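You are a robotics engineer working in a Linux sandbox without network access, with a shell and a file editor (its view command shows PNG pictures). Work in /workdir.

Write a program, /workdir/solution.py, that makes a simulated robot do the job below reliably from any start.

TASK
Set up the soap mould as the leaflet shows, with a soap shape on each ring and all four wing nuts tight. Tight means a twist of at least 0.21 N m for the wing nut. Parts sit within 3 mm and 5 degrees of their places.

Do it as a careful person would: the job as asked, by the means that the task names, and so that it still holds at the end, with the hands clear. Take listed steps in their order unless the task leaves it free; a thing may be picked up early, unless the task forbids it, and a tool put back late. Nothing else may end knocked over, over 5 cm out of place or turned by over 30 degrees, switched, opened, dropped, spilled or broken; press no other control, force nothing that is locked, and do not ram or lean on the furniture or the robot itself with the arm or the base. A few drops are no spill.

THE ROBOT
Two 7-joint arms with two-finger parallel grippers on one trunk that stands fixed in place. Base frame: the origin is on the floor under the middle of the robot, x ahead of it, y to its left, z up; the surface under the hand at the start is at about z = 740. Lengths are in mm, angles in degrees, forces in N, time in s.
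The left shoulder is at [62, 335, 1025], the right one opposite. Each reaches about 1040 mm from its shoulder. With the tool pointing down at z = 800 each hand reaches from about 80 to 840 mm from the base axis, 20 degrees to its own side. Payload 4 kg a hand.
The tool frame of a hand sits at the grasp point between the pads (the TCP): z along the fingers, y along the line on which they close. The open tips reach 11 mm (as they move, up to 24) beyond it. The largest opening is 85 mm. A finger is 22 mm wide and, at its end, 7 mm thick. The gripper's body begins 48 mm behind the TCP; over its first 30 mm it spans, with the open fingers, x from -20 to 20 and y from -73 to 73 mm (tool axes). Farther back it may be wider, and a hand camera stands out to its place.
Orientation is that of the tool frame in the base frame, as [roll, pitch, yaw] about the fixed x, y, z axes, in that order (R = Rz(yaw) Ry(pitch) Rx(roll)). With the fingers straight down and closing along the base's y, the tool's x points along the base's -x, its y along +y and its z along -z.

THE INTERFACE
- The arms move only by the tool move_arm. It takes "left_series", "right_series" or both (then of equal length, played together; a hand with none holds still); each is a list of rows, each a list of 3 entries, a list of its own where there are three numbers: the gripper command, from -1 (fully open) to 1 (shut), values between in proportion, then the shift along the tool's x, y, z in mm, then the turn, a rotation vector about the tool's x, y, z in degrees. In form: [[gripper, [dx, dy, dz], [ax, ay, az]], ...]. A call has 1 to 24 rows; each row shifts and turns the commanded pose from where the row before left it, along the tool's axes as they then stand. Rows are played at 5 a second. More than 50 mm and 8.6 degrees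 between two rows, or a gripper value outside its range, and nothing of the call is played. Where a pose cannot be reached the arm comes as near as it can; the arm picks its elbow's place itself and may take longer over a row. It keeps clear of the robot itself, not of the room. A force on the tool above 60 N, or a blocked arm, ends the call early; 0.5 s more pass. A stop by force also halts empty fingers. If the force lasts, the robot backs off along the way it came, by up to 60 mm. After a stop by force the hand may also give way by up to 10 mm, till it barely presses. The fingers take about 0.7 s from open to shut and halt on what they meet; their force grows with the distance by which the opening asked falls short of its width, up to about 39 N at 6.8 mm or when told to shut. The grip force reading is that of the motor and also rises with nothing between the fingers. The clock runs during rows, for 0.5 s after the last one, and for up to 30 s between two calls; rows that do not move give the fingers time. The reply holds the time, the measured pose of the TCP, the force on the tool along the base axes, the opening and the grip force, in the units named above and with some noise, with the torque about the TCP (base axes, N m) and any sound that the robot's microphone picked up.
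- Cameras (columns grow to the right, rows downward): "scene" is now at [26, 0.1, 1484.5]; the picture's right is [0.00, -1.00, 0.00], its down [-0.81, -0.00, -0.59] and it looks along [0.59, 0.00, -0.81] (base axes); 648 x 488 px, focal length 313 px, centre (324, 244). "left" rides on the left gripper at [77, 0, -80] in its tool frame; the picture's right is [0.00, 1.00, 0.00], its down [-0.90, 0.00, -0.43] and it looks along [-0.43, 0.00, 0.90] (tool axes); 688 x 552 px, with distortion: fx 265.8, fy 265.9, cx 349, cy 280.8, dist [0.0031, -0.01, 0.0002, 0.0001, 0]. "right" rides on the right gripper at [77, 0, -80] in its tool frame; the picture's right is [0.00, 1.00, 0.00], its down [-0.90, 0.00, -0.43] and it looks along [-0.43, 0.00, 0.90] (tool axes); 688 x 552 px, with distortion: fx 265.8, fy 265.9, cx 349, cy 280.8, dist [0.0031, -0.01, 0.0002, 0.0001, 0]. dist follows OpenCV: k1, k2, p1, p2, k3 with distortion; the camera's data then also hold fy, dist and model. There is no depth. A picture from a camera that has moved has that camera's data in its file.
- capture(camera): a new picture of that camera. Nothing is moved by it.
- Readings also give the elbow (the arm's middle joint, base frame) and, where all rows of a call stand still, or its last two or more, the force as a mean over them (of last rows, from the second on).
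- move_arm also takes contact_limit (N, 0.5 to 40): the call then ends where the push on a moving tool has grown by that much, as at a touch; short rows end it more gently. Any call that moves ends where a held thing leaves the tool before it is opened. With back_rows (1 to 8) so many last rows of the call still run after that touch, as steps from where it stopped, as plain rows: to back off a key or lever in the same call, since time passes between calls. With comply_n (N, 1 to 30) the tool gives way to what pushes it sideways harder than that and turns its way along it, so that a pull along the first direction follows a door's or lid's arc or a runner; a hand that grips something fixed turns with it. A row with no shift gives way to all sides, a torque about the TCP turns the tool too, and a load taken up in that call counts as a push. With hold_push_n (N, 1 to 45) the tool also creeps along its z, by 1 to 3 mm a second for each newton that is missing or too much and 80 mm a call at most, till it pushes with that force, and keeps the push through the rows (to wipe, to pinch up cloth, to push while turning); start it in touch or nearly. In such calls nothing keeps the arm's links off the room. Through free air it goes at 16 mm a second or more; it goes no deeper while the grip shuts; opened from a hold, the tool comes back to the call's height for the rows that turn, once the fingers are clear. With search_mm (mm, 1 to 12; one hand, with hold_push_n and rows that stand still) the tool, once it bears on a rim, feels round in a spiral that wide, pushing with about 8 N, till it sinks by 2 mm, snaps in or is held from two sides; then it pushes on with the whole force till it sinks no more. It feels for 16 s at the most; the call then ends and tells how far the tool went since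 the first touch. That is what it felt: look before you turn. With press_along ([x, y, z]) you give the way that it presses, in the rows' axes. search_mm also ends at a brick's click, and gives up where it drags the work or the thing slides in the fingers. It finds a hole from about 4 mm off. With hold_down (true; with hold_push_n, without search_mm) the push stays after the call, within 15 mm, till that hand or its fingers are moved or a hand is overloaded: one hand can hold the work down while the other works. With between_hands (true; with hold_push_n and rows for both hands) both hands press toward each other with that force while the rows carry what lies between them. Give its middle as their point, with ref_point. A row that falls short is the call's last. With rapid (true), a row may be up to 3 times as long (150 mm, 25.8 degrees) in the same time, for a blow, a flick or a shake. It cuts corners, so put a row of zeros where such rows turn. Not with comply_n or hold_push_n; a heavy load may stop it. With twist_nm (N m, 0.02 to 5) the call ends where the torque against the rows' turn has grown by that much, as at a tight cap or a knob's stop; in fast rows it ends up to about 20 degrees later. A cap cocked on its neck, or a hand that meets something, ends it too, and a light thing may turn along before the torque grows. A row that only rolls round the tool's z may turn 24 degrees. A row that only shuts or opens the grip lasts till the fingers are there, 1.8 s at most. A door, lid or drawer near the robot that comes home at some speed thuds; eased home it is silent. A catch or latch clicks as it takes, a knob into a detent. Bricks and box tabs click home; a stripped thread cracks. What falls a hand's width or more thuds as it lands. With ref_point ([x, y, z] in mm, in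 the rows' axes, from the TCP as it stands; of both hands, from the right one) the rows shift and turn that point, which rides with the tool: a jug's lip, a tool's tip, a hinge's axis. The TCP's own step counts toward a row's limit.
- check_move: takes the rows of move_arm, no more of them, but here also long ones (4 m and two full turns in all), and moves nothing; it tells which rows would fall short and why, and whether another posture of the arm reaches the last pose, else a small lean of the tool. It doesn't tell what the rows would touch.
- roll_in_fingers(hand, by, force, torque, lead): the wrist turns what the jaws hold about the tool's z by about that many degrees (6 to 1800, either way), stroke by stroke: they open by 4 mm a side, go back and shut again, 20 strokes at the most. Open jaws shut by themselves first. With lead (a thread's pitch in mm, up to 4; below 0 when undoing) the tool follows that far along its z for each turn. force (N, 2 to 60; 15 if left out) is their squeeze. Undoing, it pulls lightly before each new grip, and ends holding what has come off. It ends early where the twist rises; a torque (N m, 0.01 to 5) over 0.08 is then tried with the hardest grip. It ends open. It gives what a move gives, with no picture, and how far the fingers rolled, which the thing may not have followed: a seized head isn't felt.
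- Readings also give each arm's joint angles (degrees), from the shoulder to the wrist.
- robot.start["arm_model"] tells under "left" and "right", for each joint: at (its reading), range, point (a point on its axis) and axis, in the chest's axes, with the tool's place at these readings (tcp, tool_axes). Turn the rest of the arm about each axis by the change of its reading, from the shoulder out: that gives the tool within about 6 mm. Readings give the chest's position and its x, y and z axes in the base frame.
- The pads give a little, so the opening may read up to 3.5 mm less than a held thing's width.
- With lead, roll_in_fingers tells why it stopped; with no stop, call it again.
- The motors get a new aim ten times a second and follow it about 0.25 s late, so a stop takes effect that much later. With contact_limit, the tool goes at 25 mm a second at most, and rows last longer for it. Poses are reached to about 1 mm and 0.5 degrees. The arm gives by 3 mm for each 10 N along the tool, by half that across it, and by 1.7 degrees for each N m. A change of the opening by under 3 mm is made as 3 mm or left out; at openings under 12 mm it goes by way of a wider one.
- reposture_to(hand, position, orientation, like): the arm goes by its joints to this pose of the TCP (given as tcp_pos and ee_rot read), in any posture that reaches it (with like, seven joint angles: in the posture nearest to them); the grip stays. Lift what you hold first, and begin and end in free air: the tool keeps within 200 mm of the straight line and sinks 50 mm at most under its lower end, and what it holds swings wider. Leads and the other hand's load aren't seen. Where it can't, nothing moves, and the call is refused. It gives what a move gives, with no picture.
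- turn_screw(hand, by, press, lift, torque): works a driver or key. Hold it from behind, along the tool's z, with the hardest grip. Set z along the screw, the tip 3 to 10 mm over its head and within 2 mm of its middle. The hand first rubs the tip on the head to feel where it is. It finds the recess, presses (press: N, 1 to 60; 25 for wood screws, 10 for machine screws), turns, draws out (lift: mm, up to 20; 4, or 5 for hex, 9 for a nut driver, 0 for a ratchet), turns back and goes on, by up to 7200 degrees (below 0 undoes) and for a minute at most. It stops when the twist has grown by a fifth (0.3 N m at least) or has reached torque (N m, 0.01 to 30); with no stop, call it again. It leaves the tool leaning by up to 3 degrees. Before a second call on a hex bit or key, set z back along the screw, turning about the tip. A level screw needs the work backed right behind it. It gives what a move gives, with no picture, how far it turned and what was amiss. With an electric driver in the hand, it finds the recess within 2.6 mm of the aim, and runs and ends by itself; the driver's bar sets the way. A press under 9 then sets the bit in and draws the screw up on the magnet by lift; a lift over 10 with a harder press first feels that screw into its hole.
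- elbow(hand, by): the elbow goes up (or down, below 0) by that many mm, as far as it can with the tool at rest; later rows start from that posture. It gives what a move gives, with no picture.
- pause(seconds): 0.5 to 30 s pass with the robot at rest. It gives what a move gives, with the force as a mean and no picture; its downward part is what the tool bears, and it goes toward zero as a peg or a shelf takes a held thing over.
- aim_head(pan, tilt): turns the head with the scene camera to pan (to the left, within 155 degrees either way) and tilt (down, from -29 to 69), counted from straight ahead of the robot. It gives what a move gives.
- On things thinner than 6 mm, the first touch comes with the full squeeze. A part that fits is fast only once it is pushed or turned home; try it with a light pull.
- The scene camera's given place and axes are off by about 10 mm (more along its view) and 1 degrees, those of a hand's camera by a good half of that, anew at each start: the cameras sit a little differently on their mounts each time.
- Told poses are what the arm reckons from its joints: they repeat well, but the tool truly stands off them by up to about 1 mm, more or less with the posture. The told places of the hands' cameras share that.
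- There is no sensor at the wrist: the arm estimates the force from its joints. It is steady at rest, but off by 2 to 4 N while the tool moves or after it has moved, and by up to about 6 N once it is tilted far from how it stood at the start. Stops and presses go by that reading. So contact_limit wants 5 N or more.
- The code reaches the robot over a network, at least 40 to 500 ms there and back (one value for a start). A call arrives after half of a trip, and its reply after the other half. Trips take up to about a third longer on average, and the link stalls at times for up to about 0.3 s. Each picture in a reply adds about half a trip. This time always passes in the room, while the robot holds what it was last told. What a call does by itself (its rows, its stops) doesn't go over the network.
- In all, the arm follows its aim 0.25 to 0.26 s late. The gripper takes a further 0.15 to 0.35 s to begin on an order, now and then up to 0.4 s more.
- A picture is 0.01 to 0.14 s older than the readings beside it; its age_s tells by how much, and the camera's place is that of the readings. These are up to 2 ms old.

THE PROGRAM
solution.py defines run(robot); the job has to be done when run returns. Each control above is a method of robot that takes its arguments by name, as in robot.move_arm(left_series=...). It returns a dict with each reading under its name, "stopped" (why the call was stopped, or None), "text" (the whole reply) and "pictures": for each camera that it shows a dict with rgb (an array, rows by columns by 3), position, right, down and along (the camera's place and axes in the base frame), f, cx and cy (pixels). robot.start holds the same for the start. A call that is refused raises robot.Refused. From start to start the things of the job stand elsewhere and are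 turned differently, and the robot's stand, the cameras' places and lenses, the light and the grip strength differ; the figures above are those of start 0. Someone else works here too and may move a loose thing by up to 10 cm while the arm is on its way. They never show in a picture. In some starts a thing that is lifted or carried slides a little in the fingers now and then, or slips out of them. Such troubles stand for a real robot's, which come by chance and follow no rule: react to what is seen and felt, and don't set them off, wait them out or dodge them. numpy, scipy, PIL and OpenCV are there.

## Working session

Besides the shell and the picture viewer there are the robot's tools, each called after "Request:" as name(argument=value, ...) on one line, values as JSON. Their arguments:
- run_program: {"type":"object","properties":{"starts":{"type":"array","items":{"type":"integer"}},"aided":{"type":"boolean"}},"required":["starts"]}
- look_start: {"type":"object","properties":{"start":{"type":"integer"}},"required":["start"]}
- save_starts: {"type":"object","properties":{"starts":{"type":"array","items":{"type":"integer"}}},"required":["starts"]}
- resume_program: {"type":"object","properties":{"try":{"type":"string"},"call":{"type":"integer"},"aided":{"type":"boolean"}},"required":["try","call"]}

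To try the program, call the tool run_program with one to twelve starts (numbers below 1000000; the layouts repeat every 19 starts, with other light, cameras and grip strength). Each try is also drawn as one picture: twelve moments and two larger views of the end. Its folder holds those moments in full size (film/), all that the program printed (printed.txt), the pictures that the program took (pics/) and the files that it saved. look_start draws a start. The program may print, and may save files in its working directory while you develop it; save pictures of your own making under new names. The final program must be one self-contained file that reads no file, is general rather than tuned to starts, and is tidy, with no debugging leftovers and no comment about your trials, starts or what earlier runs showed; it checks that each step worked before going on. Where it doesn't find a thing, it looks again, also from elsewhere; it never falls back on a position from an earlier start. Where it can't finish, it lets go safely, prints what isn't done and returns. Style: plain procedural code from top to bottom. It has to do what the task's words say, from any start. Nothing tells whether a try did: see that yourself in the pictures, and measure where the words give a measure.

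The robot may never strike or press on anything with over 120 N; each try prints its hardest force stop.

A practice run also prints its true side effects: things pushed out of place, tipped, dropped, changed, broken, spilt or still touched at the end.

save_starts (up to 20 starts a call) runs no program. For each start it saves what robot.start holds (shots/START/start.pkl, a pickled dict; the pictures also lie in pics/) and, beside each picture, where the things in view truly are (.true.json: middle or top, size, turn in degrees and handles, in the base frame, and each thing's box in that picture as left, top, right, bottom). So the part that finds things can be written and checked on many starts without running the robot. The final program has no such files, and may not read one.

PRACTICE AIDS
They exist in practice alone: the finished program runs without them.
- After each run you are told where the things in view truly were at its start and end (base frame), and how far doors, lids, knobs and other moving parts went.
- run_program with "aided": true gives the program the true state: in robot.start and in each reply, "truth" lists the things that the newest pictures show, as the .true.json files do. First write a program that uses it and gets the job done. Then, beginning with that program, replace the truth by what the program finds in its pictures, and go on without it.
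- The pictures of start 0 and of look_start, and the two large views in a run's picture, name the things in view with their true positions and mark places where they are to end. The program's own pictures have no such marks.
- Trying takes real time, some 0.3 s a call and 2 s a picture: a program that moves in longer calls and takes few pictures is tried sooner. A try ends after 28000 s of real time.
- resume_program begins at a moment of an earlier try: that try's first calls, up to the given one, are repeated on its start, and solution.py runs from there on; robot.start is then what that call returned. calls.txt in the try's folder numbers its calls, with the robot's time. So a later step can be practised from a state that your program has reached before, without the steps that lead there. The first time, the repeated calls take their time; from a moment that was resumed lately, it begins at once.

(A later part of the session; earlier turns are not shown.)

Request:
run_program(starts=[200,201,202,203,204])

```text
start 200: the program ran to its end; ended at 807 s after 465 calls; force stops 0; side effects: none; picture: runs/030_start200/film.png
truly, at the start (base frame, mm): mould base middle [525.0, -34.0, 781.0], turned -91.0 degrees; long divider middle [397.0, -286.0, 768.0], turned -86.0 degrees; long wall middle [334.0, 303.0, 760.0], turned -91.0 degrees; end wall middle [431.0, -283.0, 768.0], turned -86.0 degrees; cross divider middle [333.0, -291.0, 768.0], turned -86.0 degrees; clamp bar middle [455.0, 294.0, 746.0], turned 97.0 degrees; long wall middle [390.0, 276.0, 760.0], turned 88.0 degrees; end wall middle [468.0, -280.0, 768.0], turned -86.0 degrees; cross divider middle [365.0, -288.0, 768.0], turned -86.0 degrees; clamp bar middle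 [524.0, 254.0, 746.0], turned -86.0 degrees; soap heart middle [613.0, -424.0, 752.0], turned 121.0 degrees; soap star middle [357.0, -462.0, 752.0], turned 162.0 degrees; soap flower middle [739.0, -410.0, 752.0], turned 97.0 degrees; soap flower middle [531.0, -261.0, 752.0], turned -154.0 degrees; soap star middle [461.0, -419.0, 752.0], turned 50.0 degrees; soap heart middle [543.0, -366.0, 752.0], turned -87.0 degrees
truly, at the end (base frame, mm): mould base middle [525.0, -34.0, 781.0], turned -91.0 degrees; long divider middle [526.0, -33.0, 778.0], turned -92.0 degrees; long wall middle [435.0, -31.0, 778.0], turned -91.0 degrees; end wall middle [523.0, -131.0, 778.0], turned -2.0 degrees; cross divider middle [331.0, -291.0, 768.0], turned -86.0 degrees; clamp bar middle [455.0, 294.0, 746.0], turned 97.0 degrees; long wall middle [616.0, -36.0, 778.0], turned 89.0 degrees; end wall middle [528.0, 64.0, 778.0], turned 179.0 degrees; cross divider middle [350.0, -291.0, 768.0], turned -86.0 degrees; clamp bar middle [524.0, 254.0, 746.0], turned -86.0 degrees; soap heart middle [613.0, -424.0, 752.0], turned 121.0 degrees; soap star middle [357.0, -462.0, 752.0], turned 162.0 degrees; soap flower middle [739.0, -410.0, 752.0], turned 97.0 degrees; soap flower middle [531.0, -261.0, 752.0], turned -154.0 degrees; soap star middle [461.0, -419.0, 752.0], turned 50.0 degrees; soap heart middle [543.0, -366.0, 752.0], turned -87.0 degrees
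Trying again: the hand was stopped in row 5 (right hand): the held thing left the tool; the commanded pose is now the measured one.
Trying again: no cross divider is within reach.
Trying again: no cross divider is within reach.
Trying again: no cross divider is within reach.
Trying again: no cross divider is within reach.
Trying again: no cross divider is within reach.
Trying again: no cross divider is within reach.
Trying again: no cross divider is within reach.
Trying again: no cross divider is within reach.
Trying again: no cross divider is within reach.
Giving up: the cross divider cannot be set.
Not done: 2 x clamp bar to set, 2 x cross divider to set, 2 x heart to set, 2 x flower to set, 2 x star to set, 4 x wing nut to set, 4 x wing nut to t

start 201: the program ran to its end; ended at 2035 s after 1009 calls; force stops 0; side effects: none; picture: runs/030_start201/film.png
truly, at the start (base frame, mm): mould base middle [495.0, -80.0, 781.0], turned -90.0 degrees; long divider middle [384.0, -342.0, 768.0], turned -89.0 degrees; long wall middle [315.0, -64.0, 760.0], turned -96.0 degrees; end wall middle [418.0, -342.0, 768.0], turned -89.0 degrees; cross divider middle [320.0, -344.0, 768.0], turned -89.0 degrees; clamp bar middle [470.0, 212.0, 746.0], turned -79.0 degrees; long wall middle [356.0, 214.0, 760.0], turned 99.0 degrees; end wall middle [537.0, -524.0, 760.0], turned 98.0 degrees; cross divider middle [352.0, -343.0, 768.0], turned -89.0 degrees; clamp bar middle [556.0, 180.0, 746.0], turned -94.0 degrees; soap heart middle [548.0, -259.0, 752.0], turned 11.0 degrees; soap star middle [540.0, -373.0, 752.0], turned -147.0 degrees; soap flower middle [737.0, -380.0, 752.0], turned 17.0 degrees; soap flower middle [630.0, -486.0,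 752.0], turned -111.0 degrees; soap star middle [674.0, -397.0, 752.0], turned 138.0 degrees; soap heart middle [655.0, -228.0, 752.0], turned 16.0 degrees
truly, at the end (base frame, mm): mould base middle [495.0, -78.0, 781.0], turned -90.0 degrees; long divider middle [495.0, -78.0, 778.0], turned -90.0 degrees; long wall middle [586.0, -79.0, 778.0], turned 90.0 degrees; end wall middle [495.0, -175.0, 778.0], turned 0.0 degrees; cross divider middle [496.0, -109.0, 778.0], turned 0.0 degrees; clamp bar middle [496.0, 33.0, 804.0], turned 0.0 degrees; long wall middle [405.0, -78.0, 778.0], turned -90.0 degrees; end wall middle [496.0, 19.0, 778.0], turned 180.0 degrees; cross divider middle [496.0, -47.0, 778.0], turned 0.0 degrees; clamp bar middle [496.0, -190.0, 804.0], turned 180.0 degrees; soap heart middle [536.0, -140.0, 770.0], turned 90.0 degrees; soap star middle [453.0, -78.0, 770.0], turned 126.0 degrees; soap flower middle [455.0, -140.0, 770.0], turned -150.0 degrees; soap flower middle [538.0, -16.0, 770.0], turned -150.0 degrees; soap star middle [536.0, -79.0, 770.0], turned 161.0 degrees; soap heart middle [455.0, -16.0, 770.0], turned -90.0 degrees
Done: the mould is set up and its nuts are tight.

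start 202: the program ran to its end; ended at 2529 s after 1165 calls; force stops 0; side effects: none; picture: runs/030_start202/film.png
truly, at the start (base frame, mm): mould base middle [514.0, -20.0, 781.0], turned -96.0 degrees; long divider middle [440.0, -323.0, 768.0], turned -92.0 degrees; long wall middle [345.0, 337.0, 760.0], turned -93.0 degrees; end wall middle [588.0, -497.0, 760.0], turned -169.0 degrees; cross divider middle [376.0, -320.0, 768.0], turned -92.0 degrees; clamp bar middle [449.0, 321.0, 746.0], turned 89.0 degrees; long wall middle [395.0, 275.0, 760.0], turned 90.0 degrees; end wall middle [512.0, -325.0, 768.0], turned -92.0 degrees; cross divider middle [408.0, -321.0, 768.0], turned -92.0 degrees; clamp bar middle [504.0, 251.0, 746.0], turned -89.0 degrees; soap heart middle [570.0, -216.0, 752.0], turned -83.0 degrees; soap star middle [494.0, -204.0, 752.0], turned 169.0 degrees; soap flower middle [639.0, -238.0, 752.0], turned -129.0 degrees; soap flower middle [673.0, -404.0, 752.0], turned -11.0 degrees; soap star middle [336.0, -179.0, 752.0], turned -49.0 degrees; soap heart middle [332.0, -55.0, 752.0], turned 8.0 degrees
truly, at the end (base frame, mm): mould base middle [516.0, -19.0, 781.0], turned -97.0 degrees; long divider middle [517.0, -19.0, 778.0], turned -98.0 degrees; long wall middle [427.0, -8.0, 778.0], turned -97.0 degrees; end wall middle [529.0, 77.0, 778.0], turned 173.0 degrees; cross divider middle [513.0, -50.0, 778.0], turned -7.0 degrees; clamp bar middle [502.0, -130.0, 804.0], turned 173.0 degrees; long wall middle [606.0, -30.0, 778.0], turned 83.0 degrees; end wall middle [504.0, -115.0, 778.0], turned -7.0 degrees; cross divider middle [521.0, 12.0, 778.0], turned -7.0 degrees; clamp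 bar middle [530.0, 92.0, 804.0], turned -7.0 degrees; soap heart middle [549.0, -85.0, 770.0], turned 83.0 degrees; soap star middle [475.0, -12.0, 770.0], turned 47.0 degrees; soap flower middle [469.0, -75.0, 770.0], turned 143.0 degrees; soap flower middle [566.0, 38.0, 770.0], turned -37.0 degrees; soap star middle [557.0, -23.0, 770.0], turned 82.0 degrees; soap heart middle [483.0, 47.0, 770.0], turned -97.0 degrees
Trying again: the hand was stopped in row 1 (right hand): the held thing left the tool; the commanded pose is now the measured one.
Trying again: the hand was stopped in row 15 (left hand): the held thing left the tool; the commanded pose is now the measured one.
Done: the mould is set up and its nuts are tight.

start 203: the program ran to its end; ended at 2431 s after 1062 calls; force stops 0; side effects: none; picture: runs/030_start203/film.png
truly, at the start (base frame, mm): mould base middle [494.0, -76.0, 781.0], turned -170.0 degrees; long divider middle [438.0, -351.0, 768.0], turned -95.0 degrees; long wall middle [362.0, 365.0, 760.0], turned 85.0 degrees; end wall middle [472.0, -353.0, 768.0], turned -95.0 degrees; cross divider middle [375.0, -345.0, 768.0], turned -95.0 degrees; clamp bar middle [512.0, 259.0, 746.0], turned -84.0 degrees; long wall middle [452.0, 289.0, 760.0], turned 89.0 degrees; end wall middle [651.0, -322.0, 760.0], turned 89.0 degrees; cross divider middle [406.0, -348.0, 768.0], turned -95.0 degrees; clamp bar middle [575.0, 219.0, 746.0], turned -93.0 degrees; soap heart middle [745.0, -350.0, 752.0], turned -171.0 degrees; soap star middle [608.0, -476.0, 752.0], turned 101.0 degrees; soap flower middle [607.0, -268.0, 752.0], turned 30.0 degrees; soap flower middle [581.0, -368.0, 752.0], turned -19.0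 degrees; soap star middle [733.0, -408.0, 752.0], turned 39.0 degrees; soap heart middle [717.0, -254.0, 752.0], turned -89.0 degrees
truly, at the end (base frame, mm): mould base middle [495.0, -75.0, 781.0], turned -170.0 degrees; long divider middle [495.0, -75.0, 778.0], turned -170.0 degrees; long wall middle [479.0, 14.0, 778.0], turned -170.0 degrees; end wall middle [399.0, -92.0, 778.0], turned -80.0 degrees; cross divider middle [465.0, -81.0, 778.0], turned -80.0 degrees; clamp bar middle [385.0, -95.0, 804.0], turned -80.0 degrees; long wall middle [511.0, -164.0, 778.0], turned 10.0 degrees; end wall middle [590.0, -57.0, 778.0], turned 100.0 degrees; cross divider middle [525.0, -69.0, 778.0], turned -80.0 degrees; clamp bar middle [605.0, -55.0, 804.0], turned -80.0 degrees; soap heart middle [549.0, -24.0, 770.0], turned -170.0 degrees; soap star middle [487.0, -35.0, 770.0], turned 46.0 degrees; soap flower middle [563.0, -104.0, 770.0], turned 10.0 degrees; soap flower middle [427.0, -46.0, 770.0], turned 71.0 degrees; soap star middle [502.0, -115.0, 770.0], turned 10.0 degrees; soap heart middle [441.0, -127.0, 770.0], turned 10.0 degrees
Trying again: the wing nut is not where it was.
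Done: the mould is set up and its nuts are tight.

start 204: the program ran to its end; ended at 1987 s after 1044 calls; force stops 0; side effects: none; picture: runs/030_start204/film.png
truly, at the start (base frame, mm): mould base middle [411.0, 106.0, 781.0], turned -86.0 degrees; long divider middle [293.0, -172.0, 768.0], turned -82.0 degrees; long wall middle [215.0, 435.0, 760.0], turned -91.0 degrees; end wall middle [327.0, -167.0, 768.0], turned -82.0 degrees; cross divider middle [230.0, -180.0, 768.0], turned -82.0 degrees; clamp bar middle [361.0, 371.0, 746.0], turned 85.0 degrees; long wall middle [378.0, 596.0, 760.0], turned -23.0 degrees; end wall middle [364.0, -162.0, 768.0], turned -82.0 degrees; cross divider middle [261.0, -176.0, 768.0], turned -82.0 degrees; clamp bar middle [484.0, 368.0, 746.0], turned 89.0 degrees; soap heart middle [544.0, -215.0, 752.0], turned 22.0 degrees; soap star middle [463.0, -295.0, 752.0], turned 25.0 degrees; soap flower middle [633.0, -123.0, 752.0], turned 67.0 degrees; soap flower middle [583.0, 77.0, 752.0], turned -120.0 degrees; soap star middle [541.0, -104.0, 752.0], turned -69.0 degrees; soap heart middle [245.0, 17.0, 752.0], turned 138.0 degrees
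truly, at the end (base frame, mm): mould base middle [410.0, 107.0, 781.0], turned -86.0 degrees; long divider middle [410.0, 106.0, 778.0], turned -86.0 degrees; long wall middle [320.0, 101.0, 778.0], turned -86.0 degrees; end wall middle [417.0, 9.0, 778.0], turned 4.0 degrees; cross divider middle [412.0, 75.0, 778.0], turned 4.0 degrees; clamp bar middle [418.0, -6.0, 804.0], turned -176.0 degrees; long wall middle [500.0, 112.0, 778.0], turned 94.0 degrees; end wall middle [404.0, 203.0, 778.0], turned -176.0 degrees; cross divider middle [408.0, 137.0, 778.0], turned 4.0 degrees; clamp bar middle [403.0, 219.0, 804.0], turned -176.0 degrees; soap heart middle [365.0, 165.0, 770.0], turned -86.0 degrees; soap star middle [370.0, 103.0, 770.0], turned -86.0 degrees; soap flower middle [448.0, 171.0, 770.0], turned 93.0 degrees; soap flower middle [373.0, 42.0, 770.0], turned 154.0 degrees; soap star middle [451.0, 110.0, 770.0], turned 22.0 degrees; soap heart middle [455.0, 46.0, 770.0], turned 94.0 degrees
Trying again: the flower is not where it was.
Done: the mould is set up and its nuts are tight.
```

```bash
cd /workdir; grep -n "Trying" runs/030_start200/debug.txt | head -3; n=$(grep -n "held thing left" runs/030_start200/debug.txt | head -1 | cut -d: -f1); sed -n "$((n-22)),$((n+75))p" runs/030_start200/debug.txt | cut -c1-220
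```

```text
370:Trying again: the hand was stopped in row 5 (right hand): the held thing left the tool; the commanded pose is now the measured one.
392:Trying again: no cross divider is within reach.
408:Trying again: no cross divider is within reach.
      held 0.75 mould 0.81 slid [ 0.3 -0.   0.1] [-0.   0.9  0.1]
             long divider 0.75 at [527.3 -33.8 778.3] 88.1
      miss long divider [ 0.3  0.6 -0.5] [ 0.5 -0.1 -0.2]
  # 247 move_arm right {} t 441.7 [526.8, -34.0, 798.8] [179.8, -0.1, 88.3] w 10.8 F [-0.8, -1.0, 0.1] M [0.2, -0.13, -0.07]  []
  # 248 move_arm right {} t 443.6 [526.6, -34.1, 886.0] [179.8, -0.1, 88.3] w 10.8 F [0.4, -0.2, -0.2] M [0.0, 0.11, -0.12]  []
  # 249 move_arm right {} t 445.2 [526.7, -34.1, 885.7] [179.8, -0.1, 88.3] w 85.2 F [0.4, -0.1, -0.2] M [-0.01, 0.11, -0.12]  []
  # 250 pause right {'seconds': 0.5} t 446.3 [526.7, -34.1, 885.7] [179.8, -0.1, 88.3] w 85.2 F [0.4, -0.2, -0.1] M [0.0, 0.11, -0.12]  []
      standing long divider 0.89 at [527.2 -33.5 778.4] 88.3
      miss long divider [ 0.2  0.3 -0. ] [ 0.   0.  -0.1]
cross divider right 129  
  # 252 move_arm left {} t 450.8 [329.2, 478.0, 1029.7] [180.0, 0.1, 90.4] w 85.2 F [-1.2, 1.1, 0.2] M [-0.2, -0.11, 0.07]  []
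  # 253 move_arm right {} t 453.9 [365.0, -267.1, 872.3] [-179.7, -0.4, 94.6] w 85.2 F [0.9, -0.6, 0.3] M [0.16, 0.19, 0.0]  []
  # 254 pause right {'seconds': 0.5} t 455.0 [365.0, -266.9, 872.3] [-179.7, -0.3, 94.6] w 85.2 F [0.7, -0.3, 0.1] M [0.05, 0.04, -0.15]  []
      hover cross divider 0.93 at [ 365.9 -288.7  768. ] 94.1
  # 256 move_arm right {} t 456.9 [364.1, -267.1, 826.3] [-179.8, 0.0, 94.2] w 12.7 F [0.6, -2.2, 0.0] M [0.34, 0.13, 0.0]  []
  # 257 pause right {'seconds': 0.5} t 458.0 [364.3, -267.0, 826.8] [-179.9, 0.0, 94.2] w 12.7 F [0.5, -2.2, 0.0] M [0.34, 0.14, 0.0]  []
      near cross divider 0.87 at [ 366.1 -288.6  768. ] 94.1
  # 259 move_arm right {} t 459.1 [364.6, -265.9, 819.5] [179.6, 0.0, 93.7] w 12.7 F [0.8, -2.1, 0.0] M [0.22, 0.15, -0.05]  []
  # 260 move_arm right {'contact_limit': 8} t 461.8 [364.8, -267.5, 782.9] [-179.9, 0.0, 94.2] w 12.7 F [0.5, -1.1, 1.6] M [0.08, 0.05, 0.03]  []
  # 261 move_arm right {} t 463.0 [364.8, -267.5, 783.1] [-179.9, 0.0, 94.2] w 4.1 F [-0.4, -0.7, 1.1] M [0.02, -0.12, -0.05]  []
      width 4.1 4.0
  # 262 move_arm right {} t 464.2 [365.2, -267.4, 803.0] [-179.9, 0.0, 94.2] w 4.1 F [-1.1, 0.2, -0.6] M [-0.09, -0.08, -0.23]  []
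  # 263 move_arm right {} t 465.6 [378.4, -241.2, 889.6] [-179.5, 0.4, 102.6] w 0.0 F [1.6, -0.5, 1.4] M [-0.02, 0.26, -0.21] stopped in row 5 (right hand): the held thing left the tool; the commanded pose is now the mea
Trying again: the hand was stopped in row 5 (right hand): the held thing left the tool; the commanded pose is now the measured one.
  # 264 move_arm right {} t 467.2 [378.7, -241.1, 889.6] [-179.5, 0.3, 102.6] w 7.9 F [1.1, -0.3, 1.1] M [0.0, 0.23, -0.23]  []
  # 265 move_arm right {} t 468.8 [379.0, -240.9, 950.5] [-179.6, 0.3, 102.6] w 7.9 F [0.0, -0.2, 0.7] M [0.12, 0.09, -0.08]  []
  # 266 move_arm right {} t 470.6 [379.0, -240.9, 950.2] [-179.6, 0.3, 102.6] w 84.7 F [0.0, -0.1, 0.8] M [0.12, 0.09, -0.08]  []
  # 267 move_arm right {} t 473.4 [576.5, -73.9, 1003.1] [179.9, -4.7, 89.9] w 84.7 F [-0.2, -1.4, -0.1] M [0.23, 0.0, -0.07]  []
  # 268 pause right {'seconds': 0.5} t 474.6 [576.4, -73.9, 1003.1] [179.9, -4.7, 89.9] w 84.7 F [-0.2, -1.4, -0.1] M [0.24, 0.0, -0.07]  []
  # 270 move_arm right {} t 476.8 [478.1, -73.3, 1004.2] [180.0, -5.1, 89.9] w 84.7 F [0.1, -1.4, -0.3] M [0.27, -0.01, -0.07]  []
  # 271 pause right {'seconds': 0.5} t 477.9 [478.2, -73.3, 1004.3] [180.0, -5.1, 89.9] w 84.7 F [0.2, -1.4, -0.3] M [0.26, -0.01, -0.07]  []
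  # 273 move_arm right {} t 480.6 [340.5, -231.9, 979.8] [179.8, 0.0, 142.8] w 84.7 F [0.8, 0.1, -0.4] M [0.09, 0.16, -0.06]  []
  # 274 pause right {'seconds': 0.5} t 481.7 [340.9, -231.4, 979.8] [-180.0, 0.0, 142.7] w 84.7 F [0.6, 0.1, -0.8] M [0.01, 0.17, -0.08]  []
  # 276 move_arm right {} t 484.8 [412.2, -217.9, 979.7] [-179.5, 0.2, 57.3] w 84.7 F [0.0, -0.9, -0.2] M [0.15, 0.01, 0.06]  []
  # 277 pause right {'seconds': 0.5} t 485.9 [412.1, -217.9, 980.1] [-179.6, 0.1, 57.5] w 84.7 F [-0.3, -1.4, -0.3] M [0.22, -0.02, 0.0]  []
  # 279 move_arm right {} t 489.4 [426.9, -228.6, 979.5] [179.7, -0.1, -32.3] w 84.7 F [0.3, -1.2, 0.2] M [0.11, 0.06, -0.33]  []
  # 280 pause right {'seconds': 0.5} t 490.5 [426.8, -228.7, 979.4] [179.7, -0.1, -32.2] w 84.7 F [0.3, -1.2, 0.2] M [0.11, 0.07, -0.34]  []
  # 282 move_arm right {} t 493.6 [358.8, -202.3, 979.6] [-179.7, 0.3, -117.7] w 84.7 F [1.2, -0.4, -0.6] M [0.13, 0.34, -0.11]  []
  # 283 pause right {'seconds': 0.5} t 494.7 [359.0, -202.2, 979.4] [-179.8, 0.3, -117.5] w 84.7 F [1.1, -0.6, -0.6] M [0.18, 0.31, -0.1]  []
      stock cross divider 0.76 at [ 329.6 -290.2  768. ] 94.2
      found 0.29 cross divider 0.28 at [ 329.6 -290.2  768. ] 94.2
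      found 0.21 cross divider 0.38 at [ 362.6 -290.2  768. ] 94.1
      found 0.15 cross divider 0.16 at [425.1 -75.4 760. ] 88.6
      found 0.15 cross divider 0.41 at [ 339.  -368.6  760. ] 94.2
      fallen cross divider 0.94 at [ 350.8 -291.2  767.4] 94.2
Trying again: no cross divider is within reach.
  # 285 move_arm right {} t 518.9 [553.2, -87.0, 1000.9] [179.9, -4.4, 67.0] w 84.7 F [-0.3, -0.5, -0.7] M [0.16, -0.06, -0.09]  []
  # 286 move_arm right {} t 520.1 [576.2, -74.3, 1004.1] [-179.7, -5.3, 90.1] w 84.7 F [-0.5, 0.2, -0.2] M [-0.02, -0.11, -0.16]  []
  # 287 pause right {'seconds': 0.5} t 521.2 [576.1, -73.9, 1003.7] [-179.7, -5.2, 90.0] w 84.7 F [-0.5, 0.1, -0.5] M [-0.04, -0.08, -0.14]  []
  # 289 move_arm right {} t 522.7 [476.7, -74.6, 1003.6] [179.8, -5.1, 89.9] w 84.7 F [-0.3, -0.8, 0.0] M [0.25, 0.03, -0.17]  []
  # 290 pause right {'seconds': 0.5} t 523.8 [477.3, -73.8, 1003.8] [180.0, -5.2, 89.9] w 84.7 F [-0.5, -0.7, 0.6] M [0.08, -0.12, -0.16]  []
  # 292 move_arm right {} t 526.5 [341.1, -230.3, 980.2] [-179.9, 0.3, 142.7] w 84.7 F [0.2, -0.1, 0.1] M [0.09, 0.08, -0.17]  []
  # 293 pause right {'seconds': 0.5} t 527.7 [341.6, -230.4, 980.3] [-179.7, 0.2, 142.5] w 84.7 F [0.2, -0.1, 0.4] M [0.08, 0.12, -0.15]  []
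  # 295 move_arm right {} t 530.8 [410.7, -217.8, 980.3] [180.0, 0.0, 57.4] w 84.7 F [-1.7, -0.9, -0.1] M [0.05, -0.27, -0.24]  []
  # 296 pause right {'seconds': 0.5} t 531.9 [410.8, -217.9, 980.6] [179.9, -0.1, 57.6] w 84.7 F [-1.7, -0.9, -0.1] M [0.04, -0.27, -0.24]  []
  # 298 move_arm right {} t 535.2 [428.1, -229.2, 979.3] [-180.0, 0.0, -32.5] w 84.7 F [-0.5, -0.1, 0.6] M [-0.1, 0.01, -0.19]  []
  # 299 pause right {'seconds': 0.5} t 536.3 [428.0, -228.7, 979.5] [-180.0, 0.0, -32.3] w 84.7 F [-0.5, -0.1, 0.7] M [-0.07, -0.04, -0.15]  []
  # 301 move_arm right {} t 539.4 [357.7, -201.5, 979.1] [-179.8, 0.2, -117.4] w 84.7 F [-1.1, -1.2, 0.1] M [0.28, -0.25, -0.08]  []
  # 302 pause right {'seconds': 0.5} t 540.5 [358.1, -201.5, 979.0] [-179.9, 0.2, -117.2] w 84.7 F [-0.8, -1.0, 0.2] M [0.26, -0.18, -0.11]  []
      stock cross divider 0.91 at [ 329.7 -291.   768. ] 94.2
      stock cross divider 0.98 at [ 350.8 -291.4  767.7] 94.2
Trying again: no cross divider is within reach.
  # 304 move_arm right {} t 549.4 [553.3, -89.3, 1000.3] [-179.8, -4.2, 66.5] w 84.7 F [-0.7, -1.3, -0.4] M [0.28, 0.07, -0.07]  []
  # 305 move_arm right {} t 551.0 [577.3, -73.0, 1003.1] [179.8, -5.1, 90.2] w 84.7 F [-0.2, -1.0, -0.1] M [0.13, 0.02, -0.14]  []
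  # 306 pause right {'seconds': 0.5} t 552.1 [577.1, -73.2, 1003.5] [179.8, -5.1, 90.1] w 84.7 F [-0.1, -1.1, -0.1] M [0.15, 0.03, -0.14]  []
  # 308 move_arm right {} t 553.5 [509.9, -74.2, 1004.4] [179.7, -5.1, 90.0] w 84.7 F [0.3, -1.2, 0.9] M [0.09, -0.02, -0.06]  []
  # 309 elbow right {'by': 200} t 555.5 [510.2, -73.6, 1003.8] [-180.0, -5.0, 90.0] w 84.7 F [-0.5, -0.4, 0.5] M [0.11, -0.07, -0.21]  ['right hand out of reach, approached as far as the arm can: row 1']
  # 310 move_arm right {} t 556.4 [476.4, -73.6, 1003.2] [179.9, -5.0, 90.0] w 84.7 F [0.1, -0.2, 0.0] M [0.16, -0.03, 0.01]  []
  # 311 pause right {'seconds': 0.5} t 557.5 [476.7, -73.6, 1003.4] [-180.0, -5.1, 90.0] w 84.7 F [0.3, -0.3, 0.2] M [0.15, -0.04, -0.07]  []
  # 313 move_arm right {} t 560.2 [341.8, -231.4, 980.5] [-179.9, 0.0, 142.7] w 84.7 F [-0.9, -0.2, -0.3] M [0.11, -0.02, -0.14]  []
  # 314 pause right {'seconds': 0.5} t 561.3 [341.3, -230.8, 980.5] [-179.7, 0.0, 142.6] w 84.7 F [-0.5, -0.2, -0.8] M [0.07, 0.03, -0.1]  []
  # 316 move_arm right {} t 564.4 [411.7, -217.8, 981.2] [179.7, -0.1, 57.5] w 84.7 F [0.9, 0.2, 0.5] M [-0.02, 0.1, -0.11]  []
  # 317 pause right {'seconds': 0.5} t 565.5 [411.5, -217.9, 981.1] [179.7, -0.1, 57.8] w 84.7 F [0.7, 0.0, 0.3] M [-0.02, 0.1, -0.14]  []
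  # 319 move_arm right {} t 568.8 [428.6, -228.9, 979.7] [-179.8, 0.1, -32.9] w 84.7 F [-0.1, 0.3, -0.6] M [-0.03, -0.03, -0.21]  []
  # 320 pause right {'seconds': 0.5} t 570.0 [428.6, -229.1, 979.7] [-179.8, 0.1, -32.8] w 84.7 F [-0.1, 0.3, -0.6] M [-0.03, -0.04, -0.21]  []
  # 322 move_arm right {} t 573.3 [357.9, -201.5, 979.7] [179.9, -0.1, -117.3] w 84.7 F [0.2, -0.7, -0.6] M [0.19, 0.14, -0.14]  []
  # 323 pause right {'seconds': 0.5} t 574.4 [357.9, -201.6, 979.9] [179.9, -0.1, -117.3] w 84.7 F [0.3, -0.7, -0.6] M [0.19, 0.14, -0.14]  []
      stock cross divider 0.77 at [ 329.5 -291.   768. ] 94.1
      stock cross divider 0.97 at [ 350.7 -291.3  767.4] 94.1
Trying again: no cross divider is within reach.
  # 325 move_arm right {} t 583.3 [552.2, -87.5, 1000.2] [179.8, -4.4, 67.2] w 84.7 F [0.8, 0.4, 0.5] M [-0.02, 0.08, -0.08]  []
  # 326 move_arm right {} t 584.5 [576.9, -73.4, 1003.3] [-179.7, -5.3, 90.0] w 84.7 F [1.0, 0.0, 0.1] M [-0.1, 0.2, 0.04]  []
  # 327 pause right {'seconds': 0.5} t 585.7 [576.7, -73.2, 1003.7] [-179.8, -5.3, 89.8] w 84.7 F [1.0, -0.1, 0.0] M [-0.07, 0.15, 0.03]  []
  # 329 move_arm right {} t 587.3 [476.5, -74.0, 1003.0] [-180.0, -4.8, 90.2] w 84.7 F [-0.1, -0.8, -0.4] M [0.2, 0.03, -0.09]  []
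  # 330 pause right {'seconds': 0.5} t 588.5 [477.0, -73.9, 1003.3] [179.9, -4.8, 90.2] w 84.7 F [0.1, -0.3, 0.1] M [0.13, 0.08, -0.11]  []
  # 332 move_arm right {} t 591.2 [340.6, -230.8, 980.0] [-179.9, 0.0, 142.5] w 84.7 F [0.7, -1.6, 0.1] M [0.29, 0.33, -0.24]  []
  # 333 pause right {'seconds': 0.5} t 592.4 [340.8, -230.5, 980.0] [-179.7, 0.0, 142.4] w 84.7 F [0.6, -1.6, 0.0] M [0.24, 0.27, -0.2]  []
  # 335 move_arm right {} t 595.6 [411.4, -218.0, 980.6] [-179.9, -0.3, 57.8] w 84.7 F [-0.6, -0.8, 0.4] M [0.1, -0.09, -0.17]  []
  # 336 pause right {'seconds': 0.5} t 596.8 [411.3, -218.1, 980.7] [-179.9, -0.3, 57.9] w 84.7 F [-0.5, -0.8, 0.4] M [0.11, -0.09, -0.17]  []
  # 338 move_arm right {} t 600.0 [428.4, -228.2, 979.3] [180.0, 0.0, -32.8] w 84.7 F [0.3, 0.0, 0.2] M [-0.04, 0.05, -0.12]  []
  # 339 pause right {'seconds': 0.5} t 601.1 [428.3, -228.2, 979.2] [180.0, 0.0, -32.6] w 84.7 F [0.4, -0.1, 0.1] M [-0.03, 0.05, -0.13]  []
  # 341 move_arm right {} t 604.2 [358.0, -202.5, 980.5] [-179.7, 0.0, -117.6] w 84.7 F [1.2, -0.4, -1.2] M [-0.04, 0.17, -0.08]  []
  # 342 pause right {'seconds': 0.5} t 605.3 [358.4, -202.3, 980.1] [-179.8, 0.0, -117.4] w 84.7 F [0.9, -0.5, -0.8] M [0.11, 0.13, -0.02]  []
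      stock cross divider 0.75 at [ 330.  -291.4  768. ] 94.2
      stock cross divider 0.97 at [ 351.  -291.4  767.4] 94.2
Trying again: no cross divider is within reach.
  # 344 move_arm right {} t 614.2 [552.7, -87.0, 1001.2] [179.9, -4.4, 67.0] w 84.7 F [0.2, -1.0, 1.2] M [0.22, -0.08, -0.17]  []
  # 345 move_arm right {} t 615.5 [576.3, -73.9, 1003.2] [-179.7, -5.3, 89.7] w 84.7 F [-1.2, 0.7, 0.8] M [-0.15, -0.15, -0.09]  []
```

View /workdir/runs/030_start200/film.png

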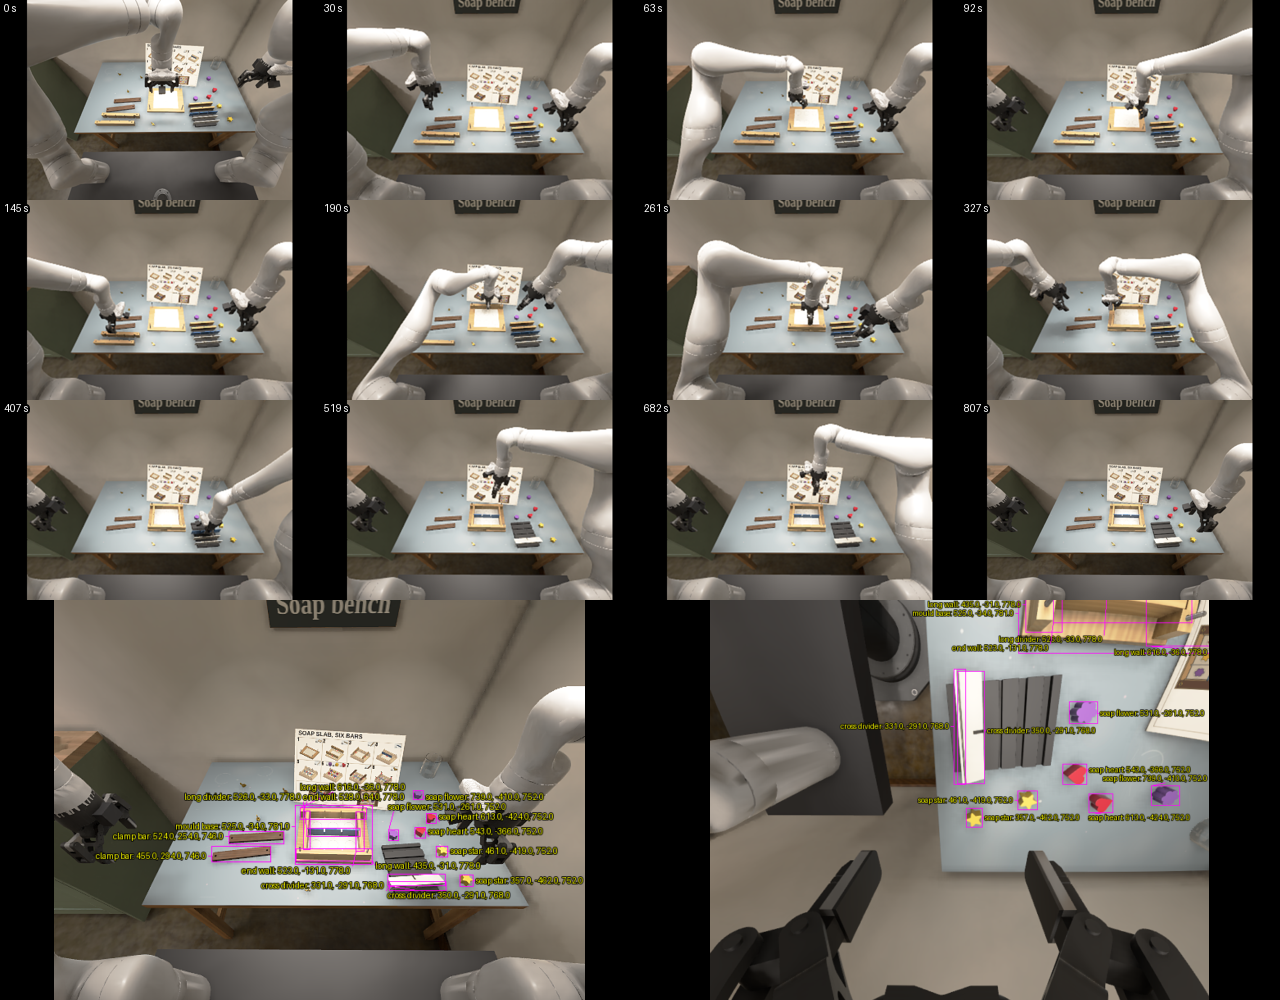

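```bash
cd /workdir && for r in 202 203 204; do echo == $r; grep -v "^  # [0-9]* \(pause\|elbow\)" runs/030_start$r/debug.txt | grep -B5 -A0 "Trying" | cut -c1-190;  grep -v "^  #" runs/030_start$r/debug.txt | grep -A16 "Trying" | cut -c1-150; done; grep -h "held thing left" -B1 runs/0[12]*/debug.txt | grep "^  #" | cut -c1-200 | head -30
```

```text
== 202
  # 517 move_arm right {'contact_limit': 8} t 936.9 [672.5, -404.8, 767.6] [180.0, 0.1, 19.1] w 40.0 F [-0.7, 0.5, 2.0] M [-0.03, -0.14, -0.1]  []
  # 518 move_arm right {} t 938.5 [672.6, -404.8, 767.6] [180.0, 0.0, 19.1] w 30.4 F [-0.6, 0.4, 2.1] M [-0.02, -0.15, -0.11]  []
      width 30.4 30.2
  # 519 move_arm right {} t 939.9 [672.8, -404.9, 787.5] [180.0, 0.0, 19.1] w 30.4 F [-0.4, 0.7, -0.3] M [-0.06, -0.12, -0.43]  []
  # 520 move_arm right {} t 941.1 [673.8, -405.4, 810.1] [-180.0, -0.1, 19.1] w 0.0 F [-1.2, 2.2, 1.5] M [-0.28, -0.26, -0.14] stopped in row 1 (right hand): the held thing left the tool; th
Trying again: the hand was stopped in row 1 (right hand): the held thing left the tool; the commanded pose is now the measured one.
--
  # 743 move_arm left {'contact_limit': 8} t 1365.7 [513.8, 386.2, 766.5] [-179.9, -0.1, -127.2] w 24.0 F [1.0, -0.8, 0.5] M [0.17, 0.14, 0.12]  []
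  # 744 move_arm left {} t 1367.1 [513.8, 386.6, 766.7] [-179.8, 0.0, -127.2] w 14.8 F [0.6, -1.2, 1.7] M [0.26, 0.18, 0.28]  []
      width 14.8 14.7
  # 745 move_arm left {} t 1368.6 [514.2, 386.5, 787.0] [-179.8, 0.0, -127.2] w 14.8 F [0.9, -0.1, 0.8] M [0.06, 0.1, -0.02]  []
  # 746 move_arm left {} t 1372.5 [471.0, 160.3, 890.7] [-179.9, 0.0, -41.6] w 0.0 F [1.7, -0.6, 0.3] M [0.03, 0.41, 0.03] stopped in row 15 (left hand): the held thing left the tool; the co
Trying again: the hand was stopped in row 15 (left hand): the held thing left the tool; the commanded pose is now the measured one.
Trying again: the hand was stopped in row 1 (right hand): the held thing left the tool; the commanded pose is now the measured one.
      found 0.79 flower 0.94 at [ 679.9 -425.   752. ] 1.7
flower right 151  
      hover flower 0.81 at [ 640.  -238.8  752. ] 51.2
      near flower 0.79 at [ 639.8 -239.   752. ] 51.3
      width 30.4 30.2
      trials [0.75, 0.72, 0.7, 0.73]
      held 0.75 mould 0.83 slid [-0.4  0.4 -0. ] [-0.  -0.   0.7]
             flower 0.75 at [469.9 -77.9 870.3] -37.4
      off [  0.2  -0.6 -49.8] [-0.3  0.3  0.7]
      trials [0.68, 0.61, 0.61, 0.61]
      held 0.68 mould 0.81 slid [-0.1 -0.2  0. ] [ 0.   0.  -0.5]
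             flower 0.68 at [470.5 -79.2 820.2] -36.4
      off [-0.6  0.6  0.5] [ 0.3 -0.4 -0.3]
      line up 5 [ 0.11 -0.3  -0.46] -0.29
      lowered to -1.2 [0.7 0.4 5.3]
      standing flower 0.81 at [470.3 -78.8 770.6] -36.0
--
Trying again: the hand was stopped in row 15 (left hand): the held thing left the tool; the commanded pose is now the measured one.
      found 0.77 wing nut 0.81 at [473.5 196.6 749. ] 140.5
      fallen wing nut 0.81 at [473.8 196.6 748.9] -38.3
wing nut right 137  
      hover wing nut 0.94 at [474.7 196.4 748.9] -38.8
      near wing nut 0.93 at [474.4 196.6 748.9] -38.9
      width 14.8 14.7
      trials [0.79, 0.7, 0.7, 0.6]
      held 0.79 mould 0.73 slid [ 0.3  0.3 -0. ] [ 0.  -0.  -0.3]
             wing nut 0.79 at [ 417.8 -123.   871.4] 84.1
      stud [-0.2  0.5]
      off [ -2.4   0.3 -13.8] [ 0.   0.1 -0.7]
      trials [0.68, 0.62, 0.63, 0.62]
      held 0.68 mould 0.74 slid [ 0. -0. -0.] [-0.   0.  -0.2]
             wing nut 0.68 at [ 415.8 -122.2  857.8] 83.3
      stud [ 0.  -0.3]
      off [-0.5 -0.8 -0.1] [0.1 0.1 0.1]
== 203
  # 613 move_arm right {} t 1184.1 [437.4, 46.5, 913.9] [180.0, 2.4, 53.7] w 85.3 F [-1.8, 0.2, 1.5] M [-0.1, -0.27, -0.03]  []
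  # 614 move_arm right {} t 1186.5 [476.7, 120.2, 856.5] [-179.8, 0.1, 89.7] w 85.3 F [-0.2, 0.3, 0.2] M [-0.13, -0.01, -0.03]  []
      hover wing nut 0.88 at [475.  120.7 749. ] 89.3
  # 617 move_arm right {} t 1190.6 [474.4, 120.7, 795.1] [-179.9, 0.2, 89.2] w 24.4 F [-2.1, 0.6, 0.4] M [-0.11, -0.34, 0.09]  []
      near wing nut 0.00 at [475.  120.7 749. ] 89.3
Trying again: the wing nut is not where it was.
Trying again: the wing nut is not where it was.
      stock wing nut 0.08 at [482.  123.9 749. ] 0.9
      found 0.57 wing nut 0.80 at [518.3 186.  749. ] 93.7
      fallen wing nut 0.75 at [518.4 185.9 748.7] 93.7
wing nut right 138  
      hover wing nut 0.88 at [518.1 185.4 749. ] 93.9
      near wing nut 0.94 at [517.9 185.5 749. ] 93.8
      width 14.8 14.7
      trials [0.69, 0.73, 0.7, 0.72]
      held 0.73 mould 0.71 slid [-0.1  0.2 -0.3] [ 0.  -0.8  0.3]
             wing nut 0.73 at [ 398.8 -184.1  872.8] 9.8
      stud [-0.4 -0.5]
      off [  0.    0.  -15.5] [ 0.1 -1.1  0.4]
      trials [0.72, 0.67, 0.67, 0.67]
      held 0.72 mould 0.73 slid [-0.  0.  0.] [ 0.  -0.   0.2]
             wing nut 0.72 at [ 398.8 -184.1  856.9] 9.7
      stud [-0.5 -0.1]
== 204
flower right 151  
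  # 440 move_arm right {} t 681.9 [633.2, -123.7, 857.4] [179.8, 0.0, 156.6] w 85.3 F [-1.0, -0.4, 0.7] M [-0.06, -0.13, 0.03]  []
      hover flower 0.81 at [ 632.6 -122.7  752. ] 7.0
  # 443 move_arm right {} t 684.6 [632.7, -121.8, 801.5] [179.9, -0.2, 157.1] w 39.4 F [-0.3, 0.4, -0.2] M [-0.02, -0.09, 0.04]  []
      near flower 0.03 at [ 632.7 -122.4  752. ] 7.0
Trying again: the flower is not where it was.
Trying again: the flower is not where it was.
      stock flower 0.01 at [ 642.1 -115.9  752. ] -9.9
      found 0.86 flower 0.93 at [675.3 -71.7 752. ] 49.3
flower right 150  
      hover flower 0.85 at [582.5  76.9 752. ] -0.0
      near flower 0.84 at [582.9  77.1 752. ] -0.0
      width 30.3 30.2
      trials [0.76, 0.73, 0.75, 0.75]
      held 0.76 mould 0.73 slid [-0.   0.3  0. ] [0.  0.  0.1]
             flower 0.76 at [374.3  40.9 870. ] -86.3
      off [ -0.4   0.1 -49.1] [ 0.1 -0.3  0.2]
      trials [0.75, 0.75, 0.75, 0.75]
      held 0.75 mould 0.68 slid [-0.2 -0.1  0.5] [ 0.   0.7 -0.6]
             flower 0.75 at [374.4  40.9 820.7] -85.9
      off [-0.7 -0.  -0.2] [-0.5  0.4 -0.4]
      line up 2 [ 0.17 -0.03 -0.47] -0.41
      lowered to -0.9 [-0.7 -1.6  4.5]
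  # 142 move_arm right {} t 261.9 [365.7, -161.1, 806.7] [-180.0, -0.3, -81.8] w 12.1 F [0.3, 0.4, -2.1] M [-0.29, 0.21, -0.05]  []
  # 143 move_arm right {} t 266.1 [380.9, -17.0, 890.0] [-179.8, -0.1, 24.0] w 0.0 F [0.4, -0.3, -0.3] M [-0.09, -0.03, 0.02] stopped in row 17 (right hand): the held thing left the tool; the commande
  # 65 move_arm left {} t 124.3 [453.8, 298.9, 788.1] [-179.8, 0.0, 88.5] w 20.0 F [-2.8, -1.5, -1.4] M [0.25, -0.25, 0.05]  []
  # 66 move_arm left {} t 128.3 [518.5, -158.3, 891.4] [179.9, -0.1, 10.5] w 0.0 F [-2.7, -2.3, -1.6] M [0.15, -0.3, 0.19] stopped in row 16 (left hand): the held thing left the tool; the commanded po
  # 107 move_arm left {} t 225.6 [345.0, 326.7, 788.4] [-180.0, -0.3, -92.6] w 19.9 F [2.1, 0.7, -1.7] M [0.06, 0.13, -0.12]  []
  # 108 move_arm left {} t 227.0 [344.7, 326.6, 856.6] [-180.0, -0.2, -92.6] w 0.0 F [1.9, -1.0, -0.9] M [0.25, 0.21, -0.07] stopped in row 2 (left hand): the held thing left the tool; the commanded p
```

```bash
cd /workdir && for r in 201 202 203 204; do echo == $r; grep "snug\|SHORT\|FAILED\|REFUSED\|RELAY\|hub width" runs/030_start$r/debug.txt | cut -c1-170; grep -A45 "^wing nut" runs/030_start$r/debug.txt | grep "lowered" | awk '{printf "%s ",$3}'; echo; grep "slid" runs/030_start$r/debug.txt | awk -F'slid' '{print $2}' | python3 -c "
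import sys,re
for l in sys.stdin:
    v=[float(x) for x in re.findall(r'-?[\d.]+',l)]
    if max(map(abs,v[:3]))>3 or max(map(abs,v[3:]))>3: print('   slid',v)"; done; cat runs/030_start201/printed.txt | tail -5; ls runs/030_start201
```

```text
== 201
      not snug 0.18 [ 0.11 -0.16  0.03  0.08]
      snug 0.18 [0.24 0.24 0.18 0.28 0.18 0.34 0.4  0.46 0.4  0.53 0.82]
      not snug -0.06 [0.17 0.08 0.13 0.07]
      snug -0.04 [0.4  0.6  0.48 0.59]
      not snug 0.13 [ 0.04 -0.04  0.03 -0.08]
      snug 0.12 [0.17 0.46 0.37 0.32 0.44 0.45 0.58 0.46 0.76]
      snug -0.05 [0.18 0.24 0.25 0.28 0.31 0.35 0.42 0.5  0.5  0.58]
3.0 -0.6 2.9 -2.0 2.2 -1.7 3.2 0.3 
   slid [3.1, 0.1, 18.2, 0.0, 0.8, -0.0]
   slid [-3.7, 0.0, 4.1, -0.0, 0.9, 0.2]
== 202
      not snug -0.2 [0.18 0.12 0.05 0.1 ]
      snug -0.19 [0.12 0.2  0.29 0.18 0.31 0.3  0.23 0.4  0.53 0.6 ]
      not snug 0.02 [ 0.01  0.   -0.14  0.11]
      snug 0.02 [0.41 0.32 0.35 0.48 0.58 0.48]
      snug 0.06 [0.16 0.25 0.38 0.35 0.32 0.43 0.28 0.61 0.58 0.84]
      snug -0.2 [0.29 0.38 0.27 0.33 0.45 0.39 0.6  0.64]
8.7 9.1 2.9 -0.8 2.7 -0.1 2.0 -0.8 
   slid [0.0, -0.1, 5.0, 0.0, 0.2, 0.1]
   slid [0.3, -0.0, 5.6, -0.0, 0.1, 0.0]
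   slid [-0.7, 0.3, 19.2, 0.0, -0.2, 0.2]
   slid [2.1, 0.2, -2.0, -0.0, 3.5, 0.2]
== 203
      not snug -0.03 [ 0.07  0.05 -0.06  0.07]
      not snug -0.02 [0.2  0.12 0.11 0.11]
      snug -0.02 [0.54 0.46 0.32 0.42 0.65 0.58]
      snug -0.06 [0.12 0.3  0.31 0.35 0.41 0.54 0.5  0.67]
      snug -0.01 [0.3  0.5  0.53 0.7 ]
      snug -0.02 [0.17 0.1  0.18 0.15 0.11 0.34 0.24 0.28 0.57 0.61 0.35]
3.5 -0.0 2.3 0.5 2.2 0.9 3.2 1.0 
== 204
      not snug 0.01 [ 0.03 -0.01 -0.04  0.01]
      snug 0.01 [0.18 0.27 0.27 0.5  0.59 0.47]
      not snug -0.01 [ 0.1  -0.03 -0.01 -0.05]
      snug -0.01 [-0.02  0.12  0.13  0.35  0.41  0.57  0.55]
      not snug -0.11 [0.16 0.12 0.04 0.12]
      snug -0.1 [0.12 0.4  0.46 0.58 0.64]
      snug 0.11 [0.21 0.22 0.33 0.45 0.46 0.47 0.55 0.64]
2.4 -1.0 3.2 -0.5 2.2 -3.2 1.9 -2.5 
Done: the mould is set up and its nuts are tight.
calls.txt
debug.txt
film
film.png
log.pkl
pics
printed.txt
snap.pkl
solution.py
```

```bash
cd /workdir && cat dev/res1.py; grep -n "lowered to 8.7" -B12 -A22 runs/030_start202/debug.txt | cut -c1-170; sed -n '284,287p' runs/030_start200/calls.txt | cut -c1-150
```

```text
VERBOSE=True
def _run(robot):
    RUN,N,HAND,JOBS=RES
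    r=load_snap(robot,RUN,N); base=all_of('base')[0]
    for h in HANDS: arms[h]['parked']=False
    body=r['body']
    if HAND:
        body['held']=inverse(r['view']['tool'])@raised(body['pose'],40); body['taken_from']=body['pose']
        arms[HAND].update(load=body,grip=1.0)
        recover(robot,body['kind'],body)
    for kind,place,entry in JOBS:
        set_part(robot,kind,base,place,entry)
    park_both(robot)
1019-  # 710 pause right {'seconds': 0.5} t 1281.0 [596.2, -141.3, 874.1] [179.8, -8.3, -116.7] w 14.8 F [-1.6, 1.5, 3.4] M [-0.04, -0.37, 0.04]  []
1020-      trials [0.7, 0.61, 0.6, 0.57]
1021-      held 0.70 mould 0.86 slid [ 0. -0. -0.] [ 0.  -0.   1.1]
1022-             wing nut 0.70 at [ 594.8 -143.4  856.3] -98.0
1023-      stud [ 0.6 -0.1]
1024-      off [0.  0.1 0.7] [-0.1  0.1  1.5]
1025-  # 712 move_arm right {} t 1282.9 [595.8, -141.4, 854.4] [179.6, -8.5, -115.6] w 14.8 F [0.3, 1.5, 2.4] M [0.03, -0.1, -0.12]  []
1026-  # 713 move_arm right {} t 1283.8 [595.9, -141.2, 854.1] [179.6, -8.5, -115.7] w 14.8 F [0.3, 1.5, 2.5] M [0.04, -0.09, -0.12]  []
1027-  # 714 move_arm right {} t 1284.8 [596.9, -141.4, 852.7] [179.6, -8.6, -115.7] w 14.8 F [-0.4, 2.2, 3.1] M [-0.12, -0.22, -0.07]  []
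1028-  # 715 move_arm right {} t 1285.8 [596.1, -141.2, 854.4] [179.7, -8.5, -115.7] w 14.8 F [0.2, 2.5, 1.3] M [-0.15, -0.08, -0.18]  []
1029-      line up 4 [ 0.18  0.12 -0.65] 0.49
1030-  # 716 move_arm right {'contact_limit': 8} t 1287.5 [595.9, -141.6, 851.4] [179.6, -8.6, -115.7] w 14.8 F [-1.0, 1.1, 3.0] M [-0.02, -0.17, -0.05] stopped in row 4 
1031:      lowered to 8.7 [-1.   1.1  3. ]
1032-  # 717 move_arm right {} t 1288.4 [596.9, -140.3, 853.4] [179.6, -8.5, -115.6] w 14.8 F [-0.7, 0.2, 0.1] M [0.11, -0.22, -0.16]  []
1033-  # 718 move_arm right {} t 1289.4 [598.0, -141.0, 854.5] [179.6, -8.5, -115.7] w 14.8 F [0.2, 0.8, 0.2] M [-0.03, -0.08, -0.21]  []
1034-      line up 2 [-0.38 -0.1  -0.75] 0.51
1035-  # 719 move_arm right {'contact_limit': 8} t 1291.0 [597.7, -140.6, 851.8] [179.6, -8.6, -115.7] w 14.8 F [-0.7, 2.5, 2.9] M [-0.2, -0.16, -0.06] stopped in row 4 (
1036-      lowered to 9.1 [-0.7  2.5  2.9]
1037-  # 720 move_arm right {} t 1292.1 [595.9, -141.7, 854.3] [179.7, -8.5, -115.7] w 14.8 F [-0.5, 2.3, 0.7] M [-0.14, -0.1, -0.18]  []
1038-  # 721 move_arm right {} t 1293.1 [595.7, -140.5, 852.7] [179.6, -8.6, -115.6] w 14.8 F [-0.1, 0.8, 1.2] M [0.03, -0.07, -0.1]  []
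1039-  # 722 move_arm right {} t 1294.1 [594.9, -141.5, 854.2] [179.7, -8.5, -115.7] w 14.8 F [0.3, 1.6, 1.7] M [-0.05, -0.03, -0.19]  []
1040-  # 723 move_arm right {} t 1295.1 [594.9, -141.3, 854.0] [179.6, -8.5, -115.7] w 14.8 F [0.1, 1.4, 1.5] M [-0.04, -0.05, -0.19]  []
1041-      line up 4 [ 0.12  0.2  -0.25] 0.51
1042-  # 724 move_arm right {'contact_limit': 8} t 1296.8 [594.8, -141.8, 844.6] [179.8, -8.7, -115.7] w 14.8 F [-0.3, -0.8, 3.6] M [0.08, -0.28, 0.06]  []
1043-      lowered to 1.9 [-0.3 -0.8  3.6]
1044-  # 725 move_arm right {'contact_limit': 12} t 1302.4 [594.8, -141.8, 844.5] [179.8, -8.6, -115.6] w 14.8 F [-3.2, -1.2, 13.5] M [0.03, -0.21, 0.05]  []
1045-      wiggle 1 [ 0.   0.  -0.1] False [-3.2 -1.2 13.5]
1046-  # 726 move_arm right {'contact_limit': 8} t 1303.6 [594.9, -141.8, 844.5] [179.8, -8.6, -115.6] w 14.8 F [-5.2, -2.0, 19.8] M [0.02, -0.11, 0.06]  []
1047-      lowered to 1.8 [-5.2 -2.  19.8]
1048-  # 727 move_arm right {} t 1305.4 [594.8, -141.8, 844.4] [179.7, -8.6, -115.6] w 21.6 F [-0.1, 0.2, 2.9] M [0.29, -0.18, -0.02]  []
1049-  # 728 move_arm right {} t 1307.3 [594.0, -141.5, 924.1] [179.8, -8.6, -115.6] w 21.6 F [-0.4, 0.6, 0.5] M [0.03, -0.09, -0.26]  []
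1050-  # 729 move_arm right {} t 1309.2 [594.0, -141.4, 923.9] [179.7, -8.6, -115.6] w 85.2 F [-0.4, 0.7, 0.5] M [0.03, -0.09, -0.27]  []
1051-  # 730 pause right {'seconds': 0.5} t 1310.5 [594.0, -141.4, 923.9] [179.7, -8.6, -115.6] w 85.2 F [-0.5, 0.7, 0.5] M [0.03, -0.1, -0.27]  []
1052-      standing wing nut 0.88 at [ 594.  -143.4  825.1] -97.2
1053-      miss wing nut [-0.7 -0.1  0. ] [ 0.  -0.  -0.6]
284 494.9 s capture
285 518.9 s move_arm
286 520.1 s move_arm
287 521.2 s pause
```

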